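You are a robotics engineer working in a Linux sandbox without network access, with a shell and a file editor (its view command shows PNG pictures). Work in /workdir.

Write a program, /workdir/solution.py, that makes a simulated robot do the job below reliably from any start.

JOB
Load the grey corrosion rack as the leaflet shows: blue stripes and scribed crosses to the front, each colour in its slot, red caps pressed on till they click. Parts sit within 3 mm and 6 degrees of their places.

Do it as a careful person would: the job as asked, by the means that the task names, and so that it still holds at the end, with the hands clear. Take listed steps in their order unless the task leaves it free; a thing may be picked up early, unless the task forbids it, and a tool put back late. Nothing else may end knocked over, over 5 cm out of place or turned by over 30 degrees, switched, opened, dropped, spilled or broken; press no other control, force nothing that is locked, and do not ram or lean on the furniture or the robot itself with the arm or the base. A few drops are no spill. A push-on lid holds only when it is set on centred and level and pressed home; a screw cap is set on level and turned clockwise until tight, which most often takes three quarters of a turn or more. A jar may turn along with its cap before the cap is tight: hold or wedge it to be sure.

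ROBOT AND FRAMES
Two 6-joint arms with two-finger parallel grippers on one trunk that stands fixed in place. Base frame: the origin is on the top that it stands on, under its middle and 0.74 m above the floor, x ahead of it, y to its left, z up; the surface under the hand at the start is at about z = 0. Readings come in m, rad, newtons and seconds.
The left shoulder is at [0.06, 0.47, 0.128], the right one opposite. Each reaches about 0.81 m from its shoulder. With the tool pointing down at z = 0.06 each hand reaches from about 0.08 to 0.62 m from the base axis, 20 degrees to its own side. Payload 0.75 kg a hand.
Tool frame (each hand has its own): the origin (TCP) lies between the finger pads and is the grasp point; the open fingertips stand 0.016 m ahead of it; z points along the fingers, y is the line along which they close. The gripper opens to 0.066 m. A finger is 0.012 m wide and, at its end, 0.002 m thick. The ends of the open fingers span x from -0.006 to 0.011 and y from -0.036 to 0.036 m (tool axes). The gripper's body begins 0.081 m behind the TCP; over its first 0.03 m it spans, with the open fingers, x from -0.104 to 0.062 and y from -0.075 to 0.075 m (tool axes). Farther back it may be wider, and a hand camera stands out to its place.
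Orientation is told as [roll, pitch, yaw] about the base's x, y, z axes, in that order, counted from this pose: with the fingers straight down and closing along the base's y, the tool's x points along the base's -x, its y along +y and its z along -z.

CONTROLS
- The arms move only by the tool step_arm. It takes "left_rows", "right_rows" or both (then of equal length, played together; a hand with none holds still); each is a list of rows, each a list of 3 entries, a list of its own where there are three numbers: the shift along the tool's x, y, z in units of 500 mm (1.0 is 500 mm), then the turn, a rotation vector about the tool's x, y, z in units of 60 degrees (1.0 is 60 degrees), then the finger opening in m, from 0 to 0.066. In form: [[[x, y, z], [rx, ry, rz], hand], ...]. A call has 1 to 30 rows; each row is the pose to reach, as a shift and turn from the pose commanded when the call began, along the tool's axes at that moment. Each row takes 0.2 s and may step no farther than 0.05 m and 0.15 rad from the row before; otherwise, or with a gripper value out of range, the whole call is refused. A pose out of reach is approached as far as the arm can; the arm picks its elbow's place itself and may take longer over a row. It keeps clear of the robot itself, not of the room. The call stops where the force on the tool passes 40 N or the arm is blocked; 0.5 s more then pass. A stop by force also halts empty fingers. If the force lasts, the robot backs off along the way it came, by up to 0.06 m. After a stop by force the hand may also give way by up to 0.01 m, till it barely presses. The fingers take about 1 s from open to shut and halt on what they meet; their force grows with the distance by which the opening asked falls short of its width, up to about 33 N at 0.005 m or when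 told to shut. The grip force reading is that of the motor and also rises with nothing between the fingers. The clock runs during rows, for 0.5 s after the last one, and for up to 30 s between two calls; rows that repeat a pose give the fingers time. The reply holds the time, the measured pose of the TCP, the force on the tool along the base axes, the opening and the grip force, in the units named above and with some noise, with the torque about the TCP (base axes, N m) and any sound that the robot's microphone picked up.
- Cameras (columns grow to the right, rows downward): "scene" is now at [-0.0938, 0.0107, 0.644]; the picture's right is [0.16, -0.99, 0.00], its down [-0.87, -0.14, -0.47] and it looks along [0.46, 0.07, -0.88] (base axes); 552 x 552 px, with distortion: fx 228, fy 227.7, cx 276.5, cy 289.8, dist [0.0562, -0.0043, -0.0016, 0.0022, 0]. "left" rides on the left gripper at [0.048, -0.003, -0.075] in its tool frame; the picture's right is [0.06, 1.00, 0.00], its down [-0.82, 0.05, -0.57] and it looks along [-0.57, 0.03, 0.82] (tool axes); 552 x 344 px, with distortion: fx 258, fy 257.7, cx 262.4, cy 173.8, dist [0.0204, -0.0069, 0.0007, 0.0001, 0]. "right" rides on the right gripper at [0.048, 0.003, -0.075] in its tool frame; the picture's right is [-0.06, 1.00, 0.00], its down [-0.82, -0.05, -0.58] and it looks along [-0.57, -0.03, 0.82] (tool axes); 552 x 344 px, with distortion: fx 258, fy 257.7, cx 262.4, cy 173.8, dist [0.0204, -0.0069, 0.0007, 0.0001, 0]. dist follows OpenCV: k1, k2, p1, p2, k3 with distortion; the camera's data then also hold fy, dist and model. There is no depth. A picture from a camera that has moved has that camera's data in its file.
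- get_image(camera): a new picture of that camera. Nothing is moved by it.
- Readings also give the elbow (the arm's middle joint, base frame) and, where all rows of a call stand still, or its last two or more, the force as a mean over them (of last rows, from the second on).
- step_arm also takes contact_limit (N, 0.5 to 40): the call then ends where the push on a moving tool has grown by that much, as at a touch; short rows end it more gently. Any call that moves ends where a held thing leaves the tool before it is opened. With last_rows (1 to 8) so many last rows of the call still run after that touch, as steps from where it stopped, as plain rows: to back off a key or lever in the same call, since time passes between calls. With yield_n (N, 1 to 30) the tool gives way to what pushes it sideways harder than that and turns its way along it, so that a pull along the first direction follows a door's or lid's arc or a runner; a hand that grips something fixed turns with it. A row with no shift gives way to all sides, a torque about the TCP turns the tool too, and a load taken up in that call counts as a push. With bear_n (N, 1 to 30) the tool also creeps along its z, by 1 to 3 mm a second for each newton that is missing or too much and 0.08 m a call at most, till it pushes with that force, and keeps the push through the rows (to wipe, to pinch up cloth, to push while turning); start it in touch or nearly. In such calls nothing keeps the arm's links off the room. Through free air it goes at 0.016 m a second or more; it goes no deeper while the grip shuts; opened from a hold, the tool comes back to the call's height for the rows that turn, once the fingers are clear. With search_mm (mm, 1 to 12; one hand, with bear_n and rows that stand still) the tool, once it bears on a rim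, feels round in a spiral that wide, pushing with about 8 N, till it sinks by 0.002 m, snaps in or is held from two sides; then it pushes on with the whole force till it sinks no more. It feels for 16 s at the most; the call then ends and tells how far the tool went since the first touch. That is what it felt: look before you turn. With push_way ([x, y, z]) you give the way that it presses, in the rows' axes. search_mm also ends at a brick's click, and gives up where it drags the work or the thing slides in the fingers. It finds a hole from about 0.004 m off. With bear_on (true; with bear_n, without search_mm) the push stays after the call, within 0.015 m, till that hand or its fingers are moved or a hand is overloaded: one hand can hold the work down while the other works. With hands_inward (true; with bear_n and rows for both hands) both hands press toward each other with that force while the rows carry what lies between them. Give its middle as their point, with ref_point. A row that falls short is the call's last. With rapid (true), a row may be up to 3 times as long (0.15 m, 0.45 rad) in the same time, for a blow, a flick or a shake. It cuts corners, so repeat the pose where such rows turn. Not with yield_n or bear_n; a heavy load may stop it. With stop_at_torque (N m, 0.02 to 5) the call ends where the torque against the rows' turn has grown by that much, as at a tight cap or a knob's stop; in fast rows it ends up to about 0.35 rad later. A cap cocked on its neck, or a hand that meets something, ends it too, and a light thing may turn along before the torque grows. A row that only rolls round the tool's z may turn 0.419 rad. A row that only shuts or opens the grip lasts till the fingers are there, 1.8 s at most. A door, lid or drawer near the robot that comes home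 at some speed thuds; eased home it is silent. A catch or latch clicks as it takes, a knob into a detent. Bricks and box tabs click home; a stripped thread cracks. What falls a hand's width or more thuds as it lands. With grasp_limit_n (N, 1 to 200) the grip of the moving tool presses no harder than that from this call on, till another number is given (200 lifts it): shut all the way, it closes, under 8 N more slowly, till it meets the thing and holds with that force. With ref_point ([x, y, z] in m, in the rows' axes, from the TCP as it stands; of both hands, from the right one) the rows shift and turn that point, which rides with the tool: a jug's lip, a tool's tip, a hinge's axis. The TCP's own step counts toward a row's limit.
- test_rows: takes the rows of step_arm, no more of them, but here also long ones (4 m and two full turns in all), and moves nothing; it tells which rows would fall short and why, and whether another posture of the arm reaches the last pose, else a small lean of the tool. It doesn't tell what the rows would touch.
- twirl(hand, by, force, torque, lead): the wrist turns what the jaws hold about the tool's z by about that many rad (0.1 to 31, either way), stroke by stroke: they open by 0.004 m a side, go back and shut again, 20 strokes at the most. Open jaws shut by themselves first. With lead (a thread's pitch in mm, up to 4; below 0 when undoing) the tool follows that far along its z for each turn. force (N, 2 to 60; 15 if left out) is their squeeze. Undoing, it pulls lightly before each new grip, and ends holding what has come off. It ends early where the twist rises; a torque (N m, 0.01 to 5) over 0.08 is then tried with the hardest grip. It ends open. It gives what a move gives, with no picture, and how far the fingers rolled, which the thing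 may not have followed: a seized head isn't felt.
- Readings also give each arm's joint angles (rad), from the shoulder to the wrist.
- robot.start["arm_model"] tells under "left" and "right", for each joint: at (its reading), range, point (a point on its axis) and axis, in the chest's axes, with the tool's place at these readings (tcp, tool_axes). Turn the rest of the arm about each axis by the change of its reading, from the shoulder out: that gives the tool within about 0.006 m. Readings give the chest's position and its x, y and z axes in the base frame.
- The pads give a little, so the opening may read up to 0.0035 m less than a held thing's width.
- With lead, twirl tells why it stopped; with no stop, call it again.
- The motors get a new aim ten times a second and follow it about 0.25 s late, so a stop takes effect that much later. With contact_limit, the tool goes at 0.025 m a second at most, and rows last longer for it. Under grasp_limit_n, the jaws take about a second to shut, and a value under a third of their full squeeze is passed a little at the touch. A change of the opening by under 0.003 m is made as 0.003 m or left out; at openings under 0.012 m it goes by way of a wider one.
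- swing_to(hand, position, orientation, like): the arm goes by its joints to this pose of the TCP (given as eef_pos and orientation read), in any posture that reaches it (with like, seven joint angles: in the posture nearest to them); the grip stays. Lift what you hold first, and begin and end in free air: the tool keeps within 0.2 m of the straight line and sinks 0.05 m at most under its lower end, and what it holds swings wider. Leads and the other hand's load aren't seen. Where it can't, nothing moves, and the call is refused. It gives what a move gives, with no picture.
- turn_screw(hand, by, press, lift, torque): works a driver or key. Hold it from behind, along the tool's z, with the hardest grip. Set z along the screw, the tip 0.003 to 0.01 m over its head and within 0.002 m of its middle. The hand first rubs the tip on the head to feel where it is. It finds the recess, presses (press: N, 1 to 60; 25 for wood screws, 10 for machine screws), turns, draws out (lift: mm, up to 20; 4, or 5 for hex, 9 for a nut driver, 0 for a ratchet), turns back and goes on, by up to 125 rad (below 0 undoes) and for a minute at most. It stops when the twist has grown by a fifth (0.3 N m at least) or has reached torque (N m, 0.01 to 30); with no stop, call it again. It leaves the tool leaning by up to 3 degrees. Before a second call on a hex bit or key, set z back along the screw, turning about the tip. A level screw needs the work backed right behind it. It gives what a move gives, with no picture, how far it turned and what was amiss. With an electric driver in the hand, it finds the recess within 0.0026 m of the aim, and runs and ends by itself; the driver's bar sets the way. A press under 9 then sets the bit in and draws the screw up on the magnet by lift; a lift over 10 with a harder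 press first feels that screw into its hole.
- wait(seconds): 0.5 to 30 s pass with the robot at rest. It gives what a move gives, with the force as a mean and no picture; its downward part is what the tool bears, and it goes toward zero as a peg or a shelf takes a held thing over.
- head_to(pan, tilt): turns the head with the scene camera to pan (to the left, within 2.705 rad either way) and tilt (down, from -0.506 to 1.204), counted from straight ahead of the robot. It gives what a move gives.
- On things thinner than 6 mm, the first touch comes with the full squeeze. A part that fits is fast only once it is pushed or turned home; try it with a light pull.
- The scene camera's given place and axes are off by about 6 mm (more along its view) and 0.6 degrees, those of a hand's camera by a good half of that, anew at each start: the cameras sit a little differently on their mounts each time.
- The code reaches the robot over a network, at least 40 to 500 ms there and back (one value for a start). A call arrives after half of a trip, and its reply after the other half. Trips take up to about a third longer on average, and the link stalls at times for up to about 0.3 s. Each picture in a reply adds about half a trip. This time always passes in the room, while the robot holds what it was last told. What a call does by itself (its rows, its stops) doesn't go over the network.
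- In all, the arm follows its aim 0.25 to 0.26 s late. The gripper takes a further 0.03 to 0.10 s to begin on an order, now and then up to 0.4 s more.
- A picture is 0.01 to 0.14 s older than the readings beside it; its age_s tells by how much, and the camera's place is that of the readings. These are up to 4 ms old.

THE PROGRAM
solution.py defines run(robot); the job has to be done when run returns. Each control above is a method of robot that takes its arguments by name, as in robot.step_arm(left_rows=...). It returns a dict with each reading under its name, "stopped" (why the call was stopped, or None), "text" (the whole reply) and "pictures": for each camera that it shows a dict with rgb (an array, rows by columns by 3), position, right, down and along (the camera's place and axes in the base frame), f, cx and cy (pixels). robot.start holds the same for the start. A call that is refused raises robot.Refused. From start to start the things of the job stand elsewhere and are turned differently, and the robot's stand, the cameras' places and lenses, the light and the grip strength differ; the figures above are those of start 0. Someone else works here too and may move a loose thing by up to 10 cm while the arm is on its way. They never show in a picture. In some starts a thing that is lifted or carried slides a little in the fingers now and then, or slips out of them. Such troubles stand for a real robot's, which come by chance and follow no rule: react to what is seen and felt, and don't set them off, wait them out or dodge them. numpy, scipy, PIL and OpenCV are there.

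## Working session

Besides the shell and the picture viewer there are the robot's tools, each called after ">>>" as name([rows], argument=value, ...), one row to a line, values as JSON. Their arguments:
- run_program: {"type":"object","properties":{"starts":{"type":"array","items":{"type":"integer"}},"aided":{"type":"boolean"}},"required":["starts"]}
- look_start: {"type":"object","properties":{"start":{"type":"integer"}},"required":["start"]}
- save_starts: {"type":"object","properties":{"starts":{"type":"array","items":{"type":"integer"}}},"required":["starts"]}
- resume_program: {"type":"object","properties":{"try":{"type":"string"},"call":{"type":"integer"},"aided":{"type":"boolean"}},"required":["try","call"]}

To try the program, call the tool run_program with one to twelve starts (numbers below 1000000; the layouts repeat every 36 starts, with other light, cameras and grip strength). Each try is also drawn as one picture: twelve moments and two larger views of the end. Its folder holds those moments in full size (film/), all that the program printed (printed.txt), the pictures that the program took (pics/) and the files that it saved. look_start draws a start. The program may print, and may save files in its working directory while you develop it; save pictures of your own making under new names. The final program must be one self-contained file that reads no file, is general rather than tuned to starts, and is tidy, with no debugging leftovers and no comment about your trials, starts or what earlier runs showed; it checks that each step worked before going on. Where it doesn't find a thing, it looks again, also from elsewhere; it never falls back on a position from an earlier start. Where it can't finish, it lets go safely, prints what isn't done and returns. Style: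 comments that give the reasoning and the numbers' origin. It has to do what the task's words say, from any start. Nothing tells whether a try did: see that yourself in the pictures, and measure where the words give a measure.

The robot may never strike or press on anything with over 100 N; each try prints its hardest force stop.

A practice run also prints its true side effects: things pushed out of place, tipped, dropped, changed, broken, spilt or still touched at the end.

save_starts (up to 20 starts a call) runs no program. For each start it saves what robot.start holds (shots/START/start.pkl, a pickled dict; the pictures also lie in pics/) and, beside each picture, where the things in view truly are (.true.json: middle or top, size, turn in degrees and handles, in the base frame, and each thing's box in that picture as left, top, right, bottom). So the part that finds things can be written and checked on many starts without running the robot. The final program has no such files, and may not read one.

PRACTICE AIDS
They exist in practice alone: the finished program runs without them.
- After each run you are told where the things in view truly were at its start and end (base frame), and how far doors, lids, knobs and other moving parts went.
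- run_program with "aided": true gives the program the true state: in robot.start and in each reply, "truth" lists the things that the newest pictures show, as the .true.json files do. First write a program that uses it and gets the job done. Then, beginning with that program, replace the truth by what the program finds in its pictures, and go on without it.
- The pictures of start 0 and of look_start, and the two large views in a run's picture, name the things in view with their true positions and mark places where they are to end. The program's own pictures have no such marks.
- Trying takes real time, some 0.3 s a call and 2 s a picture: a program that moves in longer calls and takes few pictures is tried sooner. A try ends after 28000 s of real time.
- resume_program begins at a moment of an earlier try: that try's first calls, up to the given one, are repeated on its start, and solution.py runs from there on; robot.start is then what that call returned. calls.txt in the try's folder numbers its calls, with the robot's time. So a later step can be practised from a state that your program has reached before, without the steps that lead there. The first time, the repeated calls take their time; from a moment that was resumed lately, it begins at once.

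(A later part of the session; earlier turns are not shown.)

```bash
cd /workdir; cat src/p7_bench.py
```

```text
from p6_plan import *


# ----------------------------------------------------------------------------------------------
# The bench: what is known of it, and how the robot looks at it and moves over it
# ----------------------------------------------------------------------------------------------

FOUND = 0.45            # share of a model's edge points that must lie on edges in the picture
CERTAIN = 0.62          # a share that the edges of other things do not reach by chance
SURE = 0.65             # score of recognise(): true finds reach 0.8 to 2, chance ones about 0.4
SCENE_DOUBT = 8 * MM    # the scene camera has 3 mm a pixel, and is corrected on the rack alone
TALLEST = 0.12          # a tube in the tray
# Expected size of the errors of an arm: joint offsets, flex, camera mount, base.
ERROR_SPREAD = np.r_[[0.03] * 6, np.array([1, 1, 2, 10, 10, 1]) * 1e-3, [3 * MM] * 3, [0.006] * 3, [1.5 * MM] * 3]



class Bench:
    def __init__(self, robot):
        self.robot = robot
        self.arms = [Arm(robot, hand) for hand in SIDE]
        self.things, self.mounts = [], Thing(MOUNTS, STANDING)
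        self.lost = []          # things that are not where they were thought to be
        self.floor = TALLEST    # while some thing's place is unknown, the hands keep above this
        self.scene_error = np.zeros(6)
        self.table_colour = {}
        self.sources = []       # the seats in which the parts come

    def all(self, kind):
        return [thing for thing in self.things if thing.kind is kind]

    def occupant(self, seat):
        return next((thing for thing in self.things if thing.seat is seat), None)

    def other(self, arm):
        return self.arms[arm is self.arms[0]]

    def resting(self):
        return [t for t in self.things if not isinstance(t.carrier, Arm)]

    def obstacles(self):
        return self.resting() + [self.mounts]

    # ---- moving ------------------------------------------------------------------------------

    def room(self, arm, *others):
        """What the arm has to keep clear of, with the other arm also in these postures."""
        other = self.other(arm)
        limbs = [part for q in (other.q, *others) for part in body(other, q)]
        return Room(self.obstacles() + limbs + [other.held] * bool(other.held), self.floor)

    def anchor_arms(self):
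        """A stop of either arm changes the commanded poses of both. Returns whether there was one."""
        stopped = not all(arm.anchored for arm in self.arms)
        for arm in self.arms * stopped:
            arm.anchor(arm.q)
        return stopped

    def travel(self, arm, goal, first=True):
        """If there is no free way, the arm backs out, and then the other one makes room."""
        arm.watching = False
        if np.abs(goal - arm.q).max() < 0.02:
            return
        corners = route(arm, goal, self.room(arm))
        if corners is None:
            arm.follow(next(escapes(arm, self.room(arm)), [arm.q]), rest=False)
            corners = route(arm, goal, self.room(arm))
        if corners is None and first:
            self.travel(self.other(arm), parked(self.other(arm)), first=False)
            corners = route(arm, goal, self.room(arm))
        if corners is None:
            raise Trouble(f"the {arm.hand} arm has no free way")
        arm.glide(corners)

    def park(self, *arms):
        for arm in arms or sorted(self.arms, key=lambda a: -a.T[1, 3] * SIDE[a.hand]):
            self.travel(arm, parked(arm))

    def face(self, arm, points, distances, elevation, ways=(), busy=(), stay=0.0, used=()):
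        """Bring the hand's camera to where it sees the points, looking down at about that angle
        and towards one of these headings, and from none of the places `used` already. The other
        arm is going to be in the postures `busy`."""
        other = self.other(arm)
        middle, room = points.mean(0), self.room(arm, *ladder(other, other.q)[::-3], *busy)
        sight = Room([t for t in self.obstacles() if t.kind is not MOUNTS]
                     + [part for q in busy[-1:] or [None] for part in body(other, q)])
        options = [(strain(q) + 0.3 * np.abs(q - arm.q).sum(), q, eye)
                   for q, eye in viewpoints(arm, middle, distances, range(-10, 50, 12), (0, 60, -60))]
        eye = apply(arm.T, CAMERA)
        if stay and angle(middle - eye, arm.T[:3, :3] @ SIGHT) < 0.25 and np.linalg.norm(middle - eye) < 1.2 * max(distances):
            options.append((-stay, arm.q, eye))
        ranked = []
        for cost, q, eye in options:
            cost += ((np.pi / 2 - angle(eye - middle, UP) - elevation * DEG) / 0.25) ** 2
            cost += 10 * np.linalg.norm(eye - middle)
            cost += 6 * min([1 - np.cos(heading(middle - eye) - way) for way in ways], default=0)
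            cost += sum(8 * np.exp(-(angle(eye - middle, place - middle) / 0.3) ** 2) for place in used)
            ranked.append((cost, q, eye))
        best, limit, opening = None, np.inf, arm.gap if arm.held else WIDE_OPEN
        for cost, q, eye in sorted(ranked, key=lambda option: option[0]):
            if cost >= limit:
                break
            if room.spare(arm, q, opening, TRAVEL_ROOM + 5 * MM, arm.held) > TRAVEL_ROOM:
                cost += 10 * (sight.hidden(points, eye) | blind(apply(inv(arm.true_pose(q)), points))).mean()
                best, limit = (q, cost) if cost < limit else (best, limit)
        if best is not None:
            self.travel(arm, best)
            if arm.gap < opening - 4 * MM:
                arm.fingers(opening)
        return best is not None

    # ---- pictures ----------------------------------------------------------------------------

    def view(self, arm=None):
        return self.views([arm])[0]

    def views(self, arms):
        """The joints creep on for a moment after a move, so the readings are taken anew."""
        reply = self.robot.wait(seconds=0.5)
        for arm in self.arms:
            arm.read(reply)
        return [self.picture(arm) for arm in arms]

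    def picture(self, arm):
        """A picture from the arm's camera, or the scene camera, with the camera's true place."""
        name = arm.hand if arm else "scene"
        view = View(self.robot.get_image(camera=name)["pictures"][name])
        limbs = [part for other in self.arms if other is not arm for part in body(other)]
        if arm:
            # The place that comes with the picture is 1 to 2 mm off the TCP's reading in the base
            # frame, so only the camera's direction is taken from it, once.
            if arm.mount is None:
                turn = forward(arm.hand, arm.q)[:3, :3].T @ view.T[:3, :3]
                arm.mount = pose(turn, CAMERA - (0, 3 * MM * SIDE[arm.hand], 0))
            view.T = arm.camera_pose(arm.q)
            view.mask_fingers(arm.T, arm.gap, 2)
            view.limbs = limbs
        else:
            view.T = nudged(view.T, self.scene_error)
            view.free = ~view.covered_by(limbs, 4)
        uv = np.mgrid[0:view.width:8, 0:view.height:8].reshape(2, -1).T
        x, y, _ = view.on_level(uv, 0).T
        bare = (view.sees(uv) & (0.1 < x) & (x < 0.7) & (np.abs(y) < 0.5)
                & ~view.lookup(view.covered_by(self.things + limbs, 6), uv))
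        if bare.sum() > 60 or name not in self.table_colour:
            self.table_colour[name] = np.median(view.lookup(view.rgb, uv[bare] if bare.any() else uv), 0)
        view.set_colours(self.table_colour[name])
        return view

    def align(self, view, base, spread):
        """Correct the camera's place so that the base shows where it is known to be. Far from the
        rack the two arms can disagree by 10 mm, which is too much for the fit alone."""
        T, group = base.T, group_of(base, self.things)
        settle = lambda: fit([view], group, self.things, view.T, spread, (2, 1.5, 1.5))[0]
        share, near = settle(), base.T
        if share < FOUND + 0.1 and len(view.edges_of(base, self.things)[0]) > 60:
            search(view, group, self.things, 15 * MM)
            if settle() < max(share + 0.15, FOUND):
                base.T = near
        view.T = T @ inv(base.T) @ view.T
        base.T = T

    def confirm(self, views, thing, reach):
        """Find a resting thing within reach of where it is thought to be, or leave it there.
        Returns whether it was found, or None if too little of it would show."""
        group, start = group_of(thing, self.things), thing.T
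        shown = [sum(len(view.edges_of(t, self.things)[0]) for t in group) for view in views]
        view = views[np.argmax(shown)]
        if max(shown) < min(40, len(thing.shape.points) / 2):
            return None
        if reach > 3 * MM:
            swivel = np.clip(reach / thing.shape.radius, 0, 0.3)
            round_thing = thing.kind.turned and abs(start[2, 2]) > 0.9
            search(view, group, self.things, reach, [0] if round_thing else np.linspace(-swivel, swivel, 7))
        share = fit(views, group, self.things, at(*thing.middle), ON_LEVEL)[0]
        if share < FOUND or thing.kind in VIVID and coverage(view, thing, self.things) < 0.25:
            thing.T = start
            return False
        thing.doubt = 0.005 * np.linalg.norm(thing.middle - view.eye)
        return True

    # ---- calibration -------------------------------------------------------------------------

    def calibration_postures(self, arm, count):
        """Views of the rack, each chosen to tell the most that the earlier ones have not told."""
        room, options = self.room(arm), []
        for q, _ in viewpoints(arm, self.rack.middle, (0.27, 0.33), (-20, 0, 20, 40), (0, 70, -70, 130, -130)):
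            if room.spare(arm, q, WIDE_OPEN, 0.04) > 0.025:
                camera = lambda e: nudged(arm.true_pose(q, e) @ at(*CAMERA), e[12:18])
                rack = lambda e: camera(e * 0) @ inv(camera(e)) @ self.rack.T
                J = np.array([difference(self.rack.T, rack(e)) for e in np.diag(ERROR_SPREAD) * 1e-3]) * 1e3
                J /= spread(0.5, 0.15)
                options.append((q, J @ J.T))
        known, chosen = np.eye(len(ERROR_SPREAD)), []
        while options and len(chosen) < count:
            q, gain = options.pop(np.argmax([np.linalg.slogdet(known + gain)[1] for _, gain in options]))
            known += gain
            chosen.append(q)
        return sorted(chosen, key=lambda q: q[5])

    def adjust(self, sightings, start):
        """The arms' errors and the rack's place that explain all sightings of the rack best
        (Gauss-Newton in units of the expected sizes; a sighting that is far out counts less)."""
        def unpack(x):
            return (start @ at(x[0] * 0.03, x[1] * 0.03, 0, x[2] * 0.05),
                    dict(zip(self.arms, x[3:].reshape(2, -1) * ERROR_SPREAD)))

        def misses(x):
            rack, errors = unpack(x)
            return np.concatenate([
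                weight @ difference(arm.camera_pose(q, errors[arm]) @ seen, rack)
                for arm, q, seen, weight in sightings])

        x, trust = np.zeros(3 + 2 * len(ERROR_SPREAD)), 1.0
        for _ in range(4):
            miss = misses(x)
            J = np.array([misses(x + step) - miss for step in np.eye(len(x)) * 1e-4]).T / 1e-4
            step = np.linalg.solve((J.T * trust) @ J + np.eye(len(x)), -(J.T * trust) @ miss - x)
            x += step
            trust = np.repeat(1 / (1 + ((miss + J @ step).reshape(-1, 6) ** 2).mean(1) / 4), 6)
        self.rack.T, errors = unpack(x)
        for arm in self.arms:
            arm.errors = errors[arm]
            arm.read(arm.reply)
        return misses(x).reshape(-1, 6)

    def sighting(self, arm, q, view):
        """The rack's pose in the camera's frame, and the weights for it, or None."""
        rack, expected = self.rack, self.rack.T
        view.T = arm.camera_pose(q)
        for yaw in (0, 4, -4, 8, -8):
            search(view, [rack], self.things, 0.06, np.array([yaw - 1, yaw + 1]) * DEG)
            share, information = fit([view], [rack], self.things, rack.T, spread(15, 4), (12, 9, 6, 4, 3, 2, 1.5, 1.5))
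            seen, rack.T = inv(view.T) @ rack.T, expected
            if share > 0.65:
                # The model of the arm is itself good to about 0.25 mm and 0.06 degrees.
                error = np.linalg.inv(information + np.eye(6)) + np.diag(spread(0.25, 0.06) ** 2)
                return arm, q, seen, np.linalg.cholesky(np.linalg.inv(error)).T
        return None

    def calibrate(self):
        """The joints read up to 3 degrees off, but in a way that a few constants describe. These
        follow from looking at the rack in several postures."""
        start, sightings = self.rack.T, []
        for arm in self.arms:
            pending, count = [], len(sightings)
            for q in self.calibration_postures(arm, 7):
                corners = route(arm, q, self.room(arm))
                if corners:
                    arm.glide(corners)
                    arm.relax()
                    view = self.view(arm)
                    pending.append((arm.q, view))
            # Each sighting makes the others easier to find, so those that fail get a second turn.
            for _ in range(2):
                for q, view in list(pending):
                    found = self.sighting(arm, q, view)
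                    if found:
                        sightings.append(found)
                        pending = [entry for entry in pending if entry[1] is not view]
                        if len(sightings) - count in (1, 3):
                            self.adjust(sightings, start)
            if len(sightings) - count < 4:
                raise Trouble(f"the {arm.hand} camera saw too little of the rack")
            self.adjust(sightings, start)
            self.park(arm)
        self.rack.doubt = 1 * MM

    # ---- finding everything ------------------------------------------------------------------

    def add(self, kind, seat=None):
        thing = Thing(kind, STANDING)
        if seat:
            thing.put(seat.pose(), seat.carrier, seat)
            self.sources.append(seat)
        thing.doubt = SCENE_DOUBT
        self.things.append(thing)
        return thing

    def pick_out(self, view, thing):
        """Find the thing in a scene picture; if it does not show clearly, it counts as lost."""
        score, T, carrier = (discover(view, thing, self.things) or [(0, at(x=0.35), None)])[0]
        thing.put(T, carrier)
        if score < SURE:
            self.drop(thing)
        return score

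    def find_rack(self, view):
        self.rack = self.add(RACK)
        if self.pick_out(view, self.rack) < SURE:
            raise Trouble("the rack is not to be seen")
        # The leaflet stands behind the rack; its middle is about 0.27 m back and 0.14 m up.
        leaflet = self.add(LEAFLET)
        recognise(view, leaflet, self.things, view.project(apply(self.rack.T, (0.27, 0, 0.14)))[0], 0.16)
        self.rack.doubt = leaflet.doubt = 0.02

    def find_parts(self, view):
        self.tray = self.add(TRAY)
        for kind, spots, rim in ((ROD, TRAY_RODS, 27.4), (TUBE, TRAY_TUBES, 24.6)):
            for xy in spots:
                self.add(kind, socket(kind, self.tray, xy, TRAY_TOP, rim))
        self.sources += [socket(FUNNEL, self.tray, xy, TRAY_TOP, 35) for xy in TRAY_FUNNELS]
        self.pick_out(view, self.tray)
        self.stand = self.add(STAND)
        for xy in product(STAND_ROWS, SLOT_Y):
            seat = self.add(PANEL, socket(PANEL, self.stand, xy, 13, 30)).seat
            seat.entries.append(seat.home._replace(local=seat.home.local @ at(yaw=np.pi)))
        self.pick_out(view, self.stand)
        for kind in (BAR, BAR, FUNNEL, FUNNEL, CAP, CAP):
            self.pick_out(view, self.add(kind))

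    def survey(self, tilt):
        self.things, self.lost, self.sources, self.floor = [], [], [], TALLEST
        self.scene_error = np.zeros(6)
        for arm in self.arms:
            arm.errors = np.zeros(len(ERROR_SPREAD))
            arm.anchor(arm.q)
        self.park()
        self.robot.head_to(pan=0.0, tilt=tilt)
        self.find_rack(self.view())
        seen = self.rack.T
        self.calibrate()
        true, self.rack.T, view = self.rack.T, seen, self.view()
        if not self.stayed(view, self.rack):
            raise Trouble("the rack was moved while the arms were measured on it")
        # Correct the scene camera by where the rack truly is (its errors: 6 mm and 0.6 degrees).
        nominal = view.T
        fit([view], [self.rack], self.things, view.T, spread(8, 0.8), (6, 4, 3, 2, 1.5, 1.5), true)
        view.T, self.rack.T = true @ inv(self.rack.T) @ view.T, true
        self.scene_error = difference(nominal, view.T)
        leaflet = self.all(LEAFLET)[0]
        if self.confirm([view], leaflet, 0.03):
            leaflet.doubt = SCENE_DOUBT
        self.find_parts(view)
        # The scene camera can put a funnel 0.1 m off, so the hands keep high till that is settled.
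        for funnel in self.all(FUNNEL):
            if funnel not in self.lost and not self.inspect(funnel):
                self.lose(funnel)
        self.floor = 0.0

    # ---- close looks -------------------------------------------------------------------------

    def update(self, view):
        """Improve the places of all things that show well in a close picture and need it."""
        for thing in self.resting():
            doubt = 0.005 * np.linalg.norm(thing.middle - view.eye)
            inside = view.sees(view.project(apply(thing.T, thing.shape.corners))).mean()
            if doubt < min(0.7 * thing.doubt, 2 * MM) and inside > 0.6 and thing.kind not in (PANEL, LEAFLET):
                self.recheck(view, thing)

    def recheck(self, view, thing):
        """Confirm a thing, and read from the picture what the scene camera could not tell."""
        reach = 2 * thing.doubt + 3 * MM
        if not thing.seat and (thing.kind is CAP or len(thing.kind.rests) > 1 and thing.doubt > SCENE_DOUBT):
            before = thing.T, thing.carrier
            if recognise(view, thing, self.things, view.project(thing.middle)[0], reach) < SURE:
                thing.put(*before)
                return False
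        elif thing.seat:
            reach = 4 * MM
        if not self.confirm([view], thing, reach):
            return False
        if thing.kind is BAR and not read_stripe(view, thing, self.things):
            thing.doubt = 3 * MM
            return False
        for panel in [t for t in group_of(thing, self.things) if t.kind is PANEL]:
            known = panel.seat and panel.colour != "panel"
            panel.doubt = thing.doubt if known or read_panel(view, panel, self.things) else 3 * MM
        return thing.doubt < 3 * MM

    def nearest_arms(self, point):
        return sorted(self.arms, key=lambda arm: np.linalg.norm(point - shoulder(arm.hand)) + 9 * bool(arm.held))

    def close_views(self, thing):
        """Close pictures of the thing from up to three sides, as many as are asked for."""
        upright, used = thing.kind is STAND or thing.kind is PANEL and thing.seat, []
        # The camera sits 0.09 m behind the fingertips, which have to stay above the floor.
        distance = max(0.17 + 0.6 * thing.shape.radius, self.floor + 0.12 - self.top(thing))
        for turn in (0, 0.7, -0.7):
            tops = apply(thing.T, thing.shape.corners)
            tops[:, 2] = tops[:, 2].max() + 2 * MM
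            for arm in self.nearest_arms(thing.middle):
                way = heading(thing.T[:3, 0] if upright else thing.middle - shoulder(arm.hand)) + turn
                if self.face(arm, tops, (distance, distance + 0.05), 48 if upright else 60, [way], used=used):
                    used.append(apply(arm.T, CAMERA))
                    yield self.view(arm)
                    break

    def spot_nearby(self, view, thing):
        """A loose thing that is not where it was thought to be may still be in the picture."""
        before, middle = (thing.T, thing.carrier), thing.middle
        for score, T, carrier in discover(view, thing, self.things):
            thing.put(T, carrier)
            if score > SURE and np.linalg.norm(thing.middle - middle) < 0.15:
                thing.doubt = SCENE_DOUBT
                return
        thing.put(*before)

    def inspect(self, thing):
        """Look at the thing closely till its place is known well."""
        subject = self.stand if thing.kind is PANEL and thing.seat and thing.carrier is self.stand else thing
        for view in self.close_views(thing):
            if self.recheck(view, subject) and thing.doubt < 3 * MM:
                self.update(view)
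                return True
            if thing.kind in (CAP, FUNNEL) and not thing.seat:
                self.spot_nearby(view, thing)
        return False

    # ---- things that were moved or dropped ---------------------------------------------------

    def lose(self, thing):
        """The thing has to be looked for; it may have been moved along with its tray or stand."""
        for suspect in [thing] + [thing.carrier] * (thing.seat in self.sources):
            if suspect not in self.lost:
                self.lost.append(suspect)

    def drop(self, thing):
        """The thing may be anywhere now."""
        if not thing.astray:
            thing.last_seen = thing.middle
        thing.put(NOWHERE)
        thing.doubt = SCENE_DOUBT
        self.lose(thing)

    def stayed(self, view, thing):
        """Does the scene picture allow that the thing is still in its place?"""
        T, doubt = thing.T, thing.doubt
        found = self.confirm([view], thing, 0)
        near = np.abs(apply(T, thing.shape.corners) - apply(thing.T, thing.shape.corners)).max() < SCENE_DOUBT
        thing.T, thing.doubt = T, doubt
        return found is None or found and near

    def top(self, thing):
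        """The height of the thing with all that it carries."""
        return max([apply(thing.T, thing.shape.corners)[:, 2].max()]
                   + [self.top(t) for t in self.things if t.carrier is thing])

    def relocate(self):
        """Look over the whole bench, then closely at each place where a lost thing may be."""
        self.floor = TALLEST
        self.park()
        view = self.view()
        for thing in self.resting():
            if not thing.seat and thing.kind is not LEAFLET and not self.stayed(view, thing):
                self.lose(thing)
        # Large things first: what stands on one has gone along with it.
        for thing in sorted(self.lost, key=lambda t: -t.shape.radius):
            self.floor = max(map(self.top, self.lost))
            thing.doubt = SCENE_DOUBT
            if thing.astray or not (self.stayed(view, thing) and self.inspect(thing)):
                self.drop(thing)
                if not self.track_down(view, thing):
                    thing.put(NOWHERE)
            self.lost.remove(thing)
        self.floor = 0.0

    def track_down(self, scene, thing):
        """Look where the thing was last and where the scene camera suggests; then let the hands'
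        cameras search the bench."""
        guesses, last, tried = discover(scene, thing, self.things, 5), thing.last_seen, []
        if thing.kind not in GRIPS:
            score = recognise(scene, thing, self.things, scene.project(last)[0], 0.12)
            return self.try_guesses(thing, guesses + [(score, thing.T, None)])

        finds = []

        def follow_up(guesses, spots=()):
            # A vivid part that leans on something matches none of its resting poses well.
            least = SURE * (0.4 if thing.kind in VIVID else 0.7)
            found = [(score, apply(T, thing.shape.middle)) for score, T, _ in guesses if score > least]
            found += [(SURE, spot) for spot in spots]
            for _, spot in sorted(found, key=lambda f: np.linalg.norm((f[1] - last)[:2]) - 0.15 * f[0])[:3 + len(spots)]:
                if all(np.linalg.norm((spot - other)[:2]) > 0.035 for other in tried):
                    tried.append(spot)
                    finds.append((self.look_round(thing, spot), dict(vars(thing))))
                    if finds[-1][0] > CERTAIN:
                        return True
            return False

        below = np.r_[last[:2], min(last[2], 0.05)]
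        homes = [apply(seat.pose(), thing.shape.middle) for seat in thing.haunts if not self.occupant(seat)]
        if follow_up(guesses, [below, *homes]):
            return True
        # From 0.3 m, a picture shows a patch of about 0.2 m between and beyond the fingers.
        spots = [np.array([x, y, 0.03]) for x, y in product((0.18, 0.36, 0.54), np.linspace(-0.54, 0.54, 7))]
        for spot in sorted(spots, key=lambda spot: np.linalg.norm(spot - last)):
            thing.put(NOWHERE)
            arm = self.nearest_arms(spot)[0]
            if self.face(arm, spot[None], (0.26, 0.32), 70) and follow_up(discover(self.view(arm), thing, self.things, 5)):
                return True
        share, state = max(finds, key=lambda find: find[0])
        vars(thing).update(state)
        return share > FOUND

    def look_round(self, thing, spot):
        """Look for a part near the spot from three sides. Returns how well it shows there."""
        thing.put(NOWHERE)
        views = list(self.close_views(Thing(thing.kind, at(*(spot - thing.shape.middle)))))
        share = self.make_out(views, thing, spot) if views else 0.0
        return share + 0.15 * bool(thing.kind is BAR and share > FOUND and self.inspect(thing))

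    def make_out(self, views, thing, spot):
        """Give the part the pose near the spot that the pictures bear out best: in a seat into
        which it may have fallen, resting on a top, or lying anyhow. Returns how well they do."""
        thing.put(NOWHERE)
        # The pictures agree with each other better once the cameras are corrected on something large.
        base = min((self.rack, self.tray, self.stand), key=lambda t: t.shape.distance(apply(inv(t.T), spot[None]))[0])
        if self.confirm(views, base, 0):
            for view in views:
                self.align(view, base, spread(1.0, 0.25))
        haunts = {seat: seat.pose(local) for seat, local in thing.haunts.items() if not self.occupant(seat)}
        resting = [T for view in views for _, T, _ in discover(view, thing, self.things)]
        anyhow = [*haunts.values(), *resting, *locate(views, thing, self.things, spot, haunts.values())]

        def weigh(T, freedom):
            thing.T = T
            if np.linalg.norm((thing.middle - spot)[:2]) > 0.15:
                return -np.inf, 0.0, NOWHERE
            gain, share = borne_out(views, thing, self.things, freedom)
            # Other things being equal, a part rests on a top, and is the right way up.
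            return gain + abs(gain) * (0.15 * (freedom is ON_LEVEL) + 0.05 * thing.T[2, 2]), share, thing.T

        best = lambda: max(results, key=lambda result: result[0])
        results = [weigh(T, spread(4, 8)) for T in anyhow]
        thing.T = best()[2]
        resting.append(laid_down(thing, self.things))
        results += [weigh(T, ON_LEVEL) for T in resting]
        if thing.kind is BAR:
            # Its long edges tell little of which face is up, or of how far along them it lies.
            results += [weigh(best()[2] @ at(y=y * MM), spread(4, 8)) for y in (15, -15, 30, -30)]
            for guess in [guess for T in resting for guess in rolled_over(T, self.things)]:
                thing.T = guess
                search(views[0], [thing], self.things, 0.05)
                results += [weigh(T, ON_LEVEL) for T in (guess, thing.T)]
        _, share, thing.T = best()
        if thing.kind in (PANEL, BAR):
            orient(views, thing, self.things)
        T = unspun(thing.T) if thing.kind.turned else thing.T
        thing.put(T, support(self.things, apply(T, thing.shape.middle))[0])
        thing.doubt = 3 * MM if thing.kind is BAR else 1.5 * MM
        # A part that stands on end over one of these seats is in it, though maybe not home.
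        for seat, home in haunts.items():
            if np.linalg.norm(thing.middle - apply(home, thing.shape.middle)) < 0.03 and abs(T[2, 2]) > 0.5:
                thing.put(home, seat.carrier, seat)
                if thing.off_home(T):
                    thing.T, thing.askew = T, True
        return share

    def try_guesses(self, thing, guesses):
        for score, T, carrier in sorted(guesses, key=lambda guess: -guess[0])[:3]:
            thing.put(T, carrier)
            thing.doubt = 1.5 * SCENE_DOUBT
            if score > 0.7 * SURE and self.inspect(thing):
                return True
        return False
```

```bash
cd /workdir; cat ovw.sh; ls runs/037_start52/ov | sed -n '/06[3-9]/p' | tr '\n' ' '; ./ovw.sh 037_start52 640 673 1600
```

```text
#!/bin/bash
# ovw.sh RUN from to [width]
grep "INJECT\|MOVE\|PRINT\|!!\|make_out\|shove\|PRESS" runs/$1/trace.txt | awk -v a=$2 -v b=$3 '$1>=a && $1<=b' | sed -E 's/ +/ /g; s/ q [\[0].*//; s/PRINT Trying again, as/>>/; s/\. / /g; s/\.\]/]/g; s/\[ /[/g' | cut -c1-${4:-130}
0066.jpg 0069.jpg 0639.jpg 0643.jpg 0646.jpg 0649.jpg 0660.jpg 0663.jpg 0673.jpg 0683.jpg 0693.jpg 0696.jpg 0699.jpg  649 1346 make_out red panel 0.86 [175.5 380.6 1.3] [-0.1, 1.0, 0.0] cpu 8.4
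 656 1380 shove red panel -> None cpu 0.2
 669 1417 shove red panel -> None cpu 0.3
```

```bash
cd /workdir; cat src/p6_plan.py
```

```text
from p5_find import *


# ----------------------------------------------------------------------------------------------
# Planning: grasps, postures and ways that keep clear of everything
# ----------------------------------------------------------------------------------------------

# Least room kept round the fingers and round the rest of the arm in slow, straight moves, and
# round everything on the way between places. The arm follows a straight line to about 1.5 mm.
FINGER_ROOM, BODY_ROOM, TRAVEL_ROOM = 1.5 * MM, 4 * MM, 18 * MM
APPROACH = 0.06         # the open hand comes and goes this far along its own axis

CEILING = 0.36          # high enough to carry anything over the loaded rack
CAMERA = np.array([0.048, 0, -0.0745])
SIGHT = np.array([-np.sin(20 * DEG), 0, np.cos(20 * DEG)])     # the fingers hide least this way

SHOVE_GAP = 0.014       # the fingertips come down this far beside a thing that they are to push

# A comfortable plan costs 0 to 4. One that is not easy is compared with going by way of another
# seat, an awkward one also with setting the part down in between; the second move is a detour.
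EASY, AWKWARD, HARDEST, DETOUR = 5.0, 10.0, 18.0, 3.0

# A way to hold a kind: its width there, the squeeze (N), the points of it that may lie between the
# pads (y, z), how far beyond the TCP, the room on each side of it for the open fingers, the hand's
# slant against its axis, the headings of that slant and the hand's spins (degrees), a cost, and
# the pose of the part for which all this is told. Earlier choices are preferred.
Grip = namedtuple("Grip", "width force points depths plays slants headings spins cost rest",
                  defaults=[range(0, 91, 15), [0], [0, 180], 0.0, STANDING])
GRIPS = {
    ROD: [Grip(12, 25, [(0, 64), (0, 52)], [4, 12], [9, 4]),
          Grip(12, 25, [(0, 75), (0, 34), (0, 14)], [12], [9, 3], [90, 75], cost=4)],      # by an end
    CAP: [Grip(15, 16, [(0, 11), (0, 6)], [7, 10, 13], [7, 3.5]),
          Grip(20, 12, [(0, 10)], [11, 13], [6, 3], [90], spins=[90, -90], cost=4)],       # by its ends
    TUBE: [Grip(24, 20, [(0, 80), (0, 60)], [4, 8], [9, 4]),
           Grip(24, 20, [(0, 92), (0, 40), (0, 15)], [10], [9, 3], [90, 75], cost=4)],     # by an end
    FUNNEL: [Grip(54, 12, [(0, 67)], [2, 9], [6], range(0, 76, 15)),
             Grip(8, 15, [(0, 23)], [9, 12], [8, 4], [75, 90, 105], cost=4)],              # by its spout
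    BAR: [Grip(32, 33, [(0, 13), (30, 13), (-30, 13)], [6, 10, 13], [9, 4], [0, 10, 20, 30, 40, 48], [90, -90]),
          *(Grip(22, 33, [(0, 21), (30, 21), (-30, 21)], [8, 11], [7, 4], [0, 20, 40], [90, -90], rest=rolled(roll))
            for roll in (90, -90)),                                                        # fallen on its side
          Grip(32, 33, [(0, 11)], [19], [2.5], [0, 20], [90, -90], rest=rolled(180))],     # or on its top
    PANEL: [Grip(2, 33, [(0, 62), (12, 62), (-12, 62)], [4, 10], [13, 7], range(0, 51, 10), [90, -90]),
            Grip(50, 25, [(0, 62), (0, 52)], [12, 17], [7, 4], [90, 75, 60], [0, 180], cost=5)],   # by its edges
}

# Masses (kg), from how far the arm sinks under them; the other parts are too light to matter.
MASS = {ROD: 0.03, TUBE: 0.02, BAR: 0.17, PANEL: 0.02}

# How far a part can slide down between the pads and still be held: from the fingertips to its top.
SLIDE = {ROD: 0.044, TUBE: 0.034, CAP: 0.022, FUNNEL: 0.022, BAR: 0.022, PANEL: 0.026}

Grasp = namedtuple("Grasp", "cost local opening grip")      # local: the thing in the tool frame
Station = namedtuple("Station", "cost q place")             # where the fingers close or open
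Plan = namedtuple("Plan", "cost arm thing grasp pick seat put")


class Room:
    """The things as obstacles, as they stand at this moment. Their heights are not in doubt."""

    def __init__(self, things, floor=0.0):
        self.things, self.floor = things, floor
        self.backs = [inv(thing.T) for thing in things]
        corners = [apply(thing.T, thing.shape.corners) for thing in things]
        self.low = np.array([c.min(0) - thing.doubt for c, thing in zip(corners, things)])
        self.high = np.array([c.max(0) + thing.doubt * (1 - UP) for c, thing in zip(corners, things)])

    def gap(self, points, most):
        """The least distance of the points from anything, if under `most`."""
        least = min(most, points[:, 2].min() - self.floor)
        low, high = self.low - most, self.high + most
        for k in np.flatnonzero(((low < points.max(0)) & (high > points.min(0))).all(1)):
            near, thing = points[((points > low[k]) & (points < high[k])).all(1)], self.things[k]
            if len(near):
                raised = near + UP * min(thing.doubt, 2 * MM)
                beside = thing.shape.distance(apply(self.backs[k], raised)) - thing.doubt
                least = min(least, np.maximum(beside, near[:, 2] - self.high[k, 2]).min())
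        return least

    def spare(self, arm, q, opening, most, held=None, least=0.0):
        """How much more than the least room the arm has at q; below 0 if too little. The figure is
        exact only between `least` and `most`."""
        parts = arm_parts(arm, q, opening)[:4]
        if held:
            parts.append((held.kind, parts[2][1] @ held.local))
        for (kind, T), room in zip(parts, (FINGER_ROOM, FINGER_ROOM, BODY_ROOM, BODY_ROOM, 0)):
            most = self.gap(apply(T, kind.skin), most + room) - room
            if most < least:
                break
        return most

    def free(self, arm, q):
        """Is there room to travel, also for a held thing that has slid down unnoticed?"""
        if arm.held:
            slid = apply(arm.true_pose(q) @ arm.held.local, arm.held.kind.skin) - UP * SLIDE[arm.held.kind]
            if self.gap(slid, 2 * MM) < 1 * MM:
                return False
        return self.spare(arm, q, arm.gap, TRAVEL_ROOM, arm.held) > TRAVEL_ROOM - 1e-6

    def allows(self, arm, a, b):
        """Is the straight way in joint space free? It is tried about every 4 cm."""
        count = int(np.abs(b - a) @ (0.6, 0.6, 0.45, 0.2, 0.25, 0.15) / 0.04) + 3
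        return all(self.free(arm, q) for q in np.linspace(a, b, count)[1:-1])

    def hidden(self, points, eye):
        return np.any([thing.shape.hides(apply(back, points), apply(back, eye))
                       for thing, back in zip(self.things, self.backs)], 0)


def strain(q):
    """Cost of a posture: a stretched or folded elbow and a straight wrist make fine moves hard."""
    if q[2] < 0.55 or abs(q[4]) < 0.2:
        return np.inf
    over = np.array([(1.0 - q[2]) / 0.3, (q[2] - 2.6) / 0.15, (0.45 - abs(q[4])) / 0.15,
                     (q[4] - 2.0) / 0.15]).clip(0)
    return over @ over + 0.15 * q[3] ** 2 + 0.05 * q[5] ** 2 + 1.0 * (q[4] < 0)


def step_up(arm, q, drift=(0, 0, 0)):
    """The posture one rung above q, drawn in where the arm would be stretched, or None."""
    T = shifted(arm.true_pose(q), UP * 0.025 + drift)
    wrist = apply(T, (0, 0, -WRIST_TO_TCP)) - shoulder(arm.hand)
    beyond = np.hypot(*wrist[:2]) - np.sqrt(max(0.592 ** 2 - wrist[2] ** 2, 0))
    T = shifted(T, -np.clip(beyond, 0, 0.03) * unit(wrist * (1, 1, 0)))
    return next((n for n in arm.solutions(T, 0.03) if np.abs(n - q).max() < 0.5 and abs(n[4]) > 0.12), None)


def ladder(arm, q, room=None):
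    """Postures that lead up from q, edging away from what is in the way. They may start in a
    tight place, but do not make it tighter."""
    spare = lambda n: room.spare(arm, n, arm.gap, TRAVEL_ROOM, arm.held, -np.inf) if room else TRAVEL_ROOM
    rungs, spares = [q], [spare(q)]
    while arm.true_pose(rungs[-1])[2, 3] < CEILING:
        options = []
        for drift in [np.zeros(3)] + [rot_z(a * DEG)[:, 0] * 0.02 for a in range(0, 360, 45)]:
            n = step_up(arm, rungs[-1], drift)
            if n is not None:
                options.append((min(spare(n), spare((n + rungs[-1]) / 2) + 4 * MM) - 0.1 * np.linalg.norm(drift), n))
                if not drift.any() and options[0][0] >= min(TRAVEL_ROOM - 1e-6, spares[-1] - 0.5 * MM):
                    break
        if not options or max(o[0] for o in options) < min(spares[0], 2 * MM) - 3 * MM:
            break
        rungs.append(max(options, key=lambda option: option[0])[1])
        spares.append(spare(rungs[-1]))
    return rungs


def crossing(arm, start, goal, room):
    """Postures that lead up from the start, across as low as is free, and down to the goal. An
    empty hand crosses above the loose parts if it can, in case one of them has been moved."""
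    ladders = [ladder(arm, q, room) for q in (start, goal)]
    above = copy(room)
    for above.floor in [room.floor] if arm.held else [max(room.floor, 0.07), room.floor]:
        ends = [[rungs[:k + 1] for k, q in enumerate(rungs) if above.free(arm, q)] for rungs in ladders]
        for up, down in sorted(product(*ends), key=lambda pair: len(pair[0]) + len(pair[1])):
            if above.allows(arm, up[-1], down[-1]):
                return up[1:] + down[::-1]
    return None


def escapes(arm, room):
    """Short straight moves that give a hand in a tight place more room, as postures."""
    for way in (-arm.T[:3, 2], unit(UP - arm.T[:3, 2]), UP, unit(shoulder(arm.hand) + UP * 0.3 - arm.T[:3, 3])):
        path = [arm.q]
        for distance in (0.01, 0.02, 0.035, 0.05, 0.07):
            path += [q for q in arm.solutions(shifted(arm.T, way * distance), 0.03)
                     if np.abs(q - path[-1]).max() < 0.5][:1]
        now, *spare = [room.spare(arm, q, arm.gap, TRAVEL_ROOM, arm.held, -np.inf) for q in path]
        if len(spare) == 5 and min(spare) > min(now, 0) - 1 * MM and spare[-1] > now:
            yield path[1:]


def route(arm, goal, room):
    """A free way to the goal; if need be, the hand turns at a place high before its shoulder."""
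    corners = crossing(arm, arm.q, goal, room)
    for turn in (0.4, -0.2, 0.9):
        if corners is None:
            way = -turn * SIDE[arm.hand]
            via = arm.solutions(tool_pose(apply(at(*shoulder(arm.hand), way), (0.3, 0, 0.22)), way, 0.6))[0]
            first = crossing(arm, arm.q, np.r_[via[:5], arm.q[5]], room)
            second = first and crossing(arm, np.r_[via[:5], goal[5]], goal, room)
            if second and room.allows(arm, first[-1], np.r_[via[:5], goal[5]]):
                corners = first + [np.r_[via[:5], goal[5]]] + second
    return corners


def parked(arm):
    """A posture out of the scene camera's view of the things, and above them all."""
    return arm.solutions(tool_pose((0.25, 0.55 * SIDE[arm.hand], 0.28)))[0]


def blind(points):
    """Which points (tool frame) are outside the hand camera's picture or behind the open fingers."""
    x, y, z = (points - CAMERA).T
    down, aside = np.arctan2(-x, z), np.arctan2(np.abs(y), np.hypot(x, z))
    return (down < 3 * DEG) | (aside > 42 * DEG) | (down > 22 * DEG) & (aside > 15 * DEG)


def viewpoints(arm, point, distances, tilts, spins=(0,)):
    """Postures from which the hand's camera looks at the point, each with the camera's place."""
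    ahead = heading(point - shoulder(arm.hand))
    for distance, tilt, turn, spin in product(distances, tilts, range(-180, 180, 30), spins):
        R = tool_pose(point, ahead + turn * DEG, tilt * DEG, spin * DEG)[:3, :3]
        eye = point - distance * R @ SIGHT
        for q in arm.solutions(pose(R, eye - R @ CAMERA)):
            if strain(q) < 2 and q[4] > 0 and abs(q[3]) < 1.6:
                yield q, eye


def grasps(thing):
    """All ways to hold the thing, with a cost for slant and for the later choices."""
    found = []
    for grip in GRIPS[thing.kind]:
        numbered = map(enumerate, (grip.points, grip.depths, grip.plays))
        for ((a, (y, z)), (b, depth), (c, play)), slant, spin in product(product(*numbered), grip.slants, grip.spins):
            cost = grip.cost + ((slant - grip.slants[0]) / 40) ** 2 + 0.4 * (spin * slant > 0)
            for way in grip.headings[:1 + (slant > 0)]:
                tool = tool_pose((0, y * MM, z * MM), way * DEG, slant * DEG, spin * DEG)
                local = at(PAD_MIDDLE_X, 0, depth * MM) @ inv(tool) @ grip.rest
                if thing.shape.distance(apply(inv(local), HAND.skin)).min() > BODY_ROOM:
                    found.append(Grasp(cost + 1.5 * (a > 0) + 0.4 * b + c, local, (grip.width + 2 * play) * MM, grip))
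    return sorted(found, key=lambda grasp: grasp.cost)


def turns(kind, base, place):
    """The place, with a round thing turned in all ways that leave the fingers closing level."""
    if not kind.turned:
        return [place]
    upright = abs((base @ place.local)[2, 2]) > 0.9
    return [place._replace(local=place.local @ at(yaw=a * DEG)) for a in range(0, 360, 15 if upright else 180)]


def way_out(T, depth):
    """The direction in which a thing at T comes free."""
    return T[:3, 2] if depth else UP


def stations(arm, grasp, base, places):
    found, back = [], inv(grasp.local)
    for place in places:
        tool = base @ place.local @ back
        if tool[2, 2] < 0.1:
            found += [Station(strain(q) + place.cost, q, place) for q in arm.solutions(tool)]
    return sorted((s for s in found if s.cost < np.inf), key=lambda s: s.cost)


def tightness(arm, grasp, seat, station, room):
    """Cost for the lack of room at a station and on the straight ways into and out of it."""
    T = seat.pose(station.place.local)
    tool, spare = T @ inv(grasp.local), 8 * MM
    out = way_out(T, station.place.depth) * (station.place.depth + SLIDE[seat.kind])
    for step, shares in ((-APPROACH * tool[:3, 2], (0, 0.15, 0.35, 0.65, 1)), (out, (0.3, 0.65, 1))):
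        q = station.q
        for share in shares:
            found = [n for n in arm.solutions(shifted(tool, share * step), 0.05)
                     if np.abs(n - q).max() < 0.6 and n[2] > 0.45 and abs(n[4]) > 0.15]
            if not found:
                return np.inf
            q = found[0]
            spare = room.spare(arm, q, grasp.opening, spare)
            if spare < 0:
                return np.inf
    return 2.5 * (1 - spare / (8 * MM)) ** 2


def shoves(arms, thing, obstacles):
    """Ways to push a loose thing to where a hand can take it: arm, posture beside it, and step."""
    others = [t for t in obstacles if t is not thing]
    room, skin = Room(others), apply(thing.T, thing.kind.skin) + UP * 5 * MM
    for length, way in product((0.03, 0.06, 0.09), [rot_z(a * DEG)[:, 0] for a in range(0, 360, 30)]):
        if min(room.gap(skin + way * s, 2 * MM) for s in np.linspace(0.005, length, 8)) < min(room.gap(skin, 2 * MM), 1.9 * MM):
            continue
        behind = thing.middle - way * np.arange(0, 0.2, MM)[:, None]
        tip = behind[np.argmax(thing.shape.distance(apply(inv(thing.T), behind)) > SHOVE_GAP)]
        tip[2], step, options = skin[:, 2].min() + 2 * MM, way * (length + SHOVE_GAP), []
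        for arm, tilt in product(arms, range(0, 50, 8)):
            tool = tool_pose(tip, heading(tip - shoulder(arm.hand)), tilt * DEG) @ at(-PAD_MIDDLE_X, 0, -FINGERTIP_Z)
            path = [tool @ at(z=-APPROACH), tool, shifted(tool, step / 2), shifted(tool, step)]
            path = [q for T in path for q in arm.solutions(T)[:1] if strain(q) < np.inf]
            if len(path) == 4 and min(room.spare(arm, q, 0.0, MM) for q in path) > 0:
                options.append((strain(path[1]) + (tilt / 20) ** 2, arm, path[1], step))
        if options and Moves(arms, Thing(thing.kind, shifted(thing.T, way * length)), others).can_take(EASY):
            yield min(options, key=lambda option: option[0])


class Moves:
    """Plans for moving one thing. What is found out for a grasp at one seat serves for all plans."""

    def __init__(self, arms, thing, obstacles):
        self.thing, self.room = thing, Room([t for t in obstacles if t is not thing])
        self.here = Seat(thing.kind, thing, STANDING, thing.seat.home.depth / MM if thing.seat else 0)
        self.choices = list(product(grasps(thing), arms))
        self.in_hand = [(arm.grasp._replace(cost=0.0, local=thing.local), arm) for arm in arms if arm.held is thing]
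        self.reached, self.best = {}, {}

    def reach(self, grasp, arm, seat, taking):
        """The postures for taking the thing from the seat or putting it there, room apart."""
        key = id(grasp), arm, seat, taking
        if key not in self.reached:
            base = seat.pose(STANDING)
            places = [p for place in ([seat.home] if taking else seat.entries) for p in turns(seat.kind, base, place)]
            self.reached[key] = stations(arm, grasp, base, places)
        return self.reached[key]

    def station(self, grasp, arm, seat, taking):
        """The cheapest of these postures with the room counted in, or None."""
        key = id(grasp), arm, seat, taking
        if key not in self.best:
            best = Station(HARDEST, None, None)
            for station in self.reach(grasp, arm, seat, taking):
                if station.cost < best.cost:
                    cost = station.cost + tightness(arm, grasp, seat, station, self.room)
                    best = station._replace(cost=cost) if cost < best.cost else best
            self.best[key] = best if best.place else None
        return self.best[key]

    def can_take(self, limit=np.inf):
        found = (self.station(*choice, self.here, True) for choice in self.choices)
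        return bool(self.in_hand) or any(station and station.cost < limit for station in found)

    def plan(self, seat, limit, source=None):
        """The cheapest way under `limit` to bring the thing to the seat, or None. It is taken from
        the seat `source` if that is given, else from where it is, which may be in a hand."""
        held, best = self.in_hand and not source, None
        ends = [(seat, False)] if held else [(seat, False), (source, True)] if source else [(self.here, True), (seat, False)]
        for grasp, arm in self.in_hand if held else self.choices:
            cost = grasp.cost + sum(4.0 if s is seat else 1.5 for a, local, s in self.thing.failures
                                    if a is arm and np.allclose(local, grasp.local, atol=0.05))
            if cost >= limit or not all(self.reach(grasp, arm, *end) for end in ends):
                continue
            if cost + sum(self.reach(grasp, arm, *end)[0].cost for end in ends) < limit and all(
                    self.station(grasp, arm, *end) for end in ends):
                chosen = {end[1]: self.station(grasp, arm, *end) for end in ends}
                cost += sum(station.cost for station in chosen.values())
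                if cost < limit:
                    best, limit = Plan(cost, arm, self.thing, grasp, chosen.get(True), seat, chosen[False]), cost
        return best
```

```bash
cd /workdir; cat mont.py | head -20; python - <<'E'
import cv2,numpy as np
fs=['0643','0649','0660','0673']
ims=[cv2.resize(cv2.imread(f'runs/037_start52/ov/{f}.jpg'),(736,459)) for f in fs]
cv2.imwrite('v/a.png',np.vstack([np.hstack(ims[:2]),np.hstack(ims[2:])]))
E
```

```text
import sys,cv2,numpy as np
def mont(files,out,cols=2,s=1.0,rot=False):
    ims=[]
    for f in files:
        im=cv2.imread(f) if isinstance(f,str) else f
        if rot: im=im[::-1,::-1]
        im=cv2.resize(im,None,fx=s,fy=s,interpolation=cv2.INTER_CUBIC if s>=1 else cv2.INTER_AREA)
        if isinstance(f,str): cv2.putText(im,f.split('/')[-1][:-4],(4,14),0,0.45,(0,255,255),1)
        ims.append(im)
    h=max(i.shape[0] for i in ims); w=max(i.shape[1] for i in ims)
    ims=[cv2.copyMakeBorder(i,0,h-i.shape[0],0,w-i.shape[1],0) for i in ims]
    while len(ims)%cols: ims.append(ims[0]*0)
    cv2.imwrite(out,np.vstack([np.hstack(ims[i:i+cols]) for i in range(0,len(ims),cols)]))
if __name__=='__main__':
    a=sys.argv; mont(a[5:],a[1],int(a[2]),float(a[3]),int(a[4]))
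```

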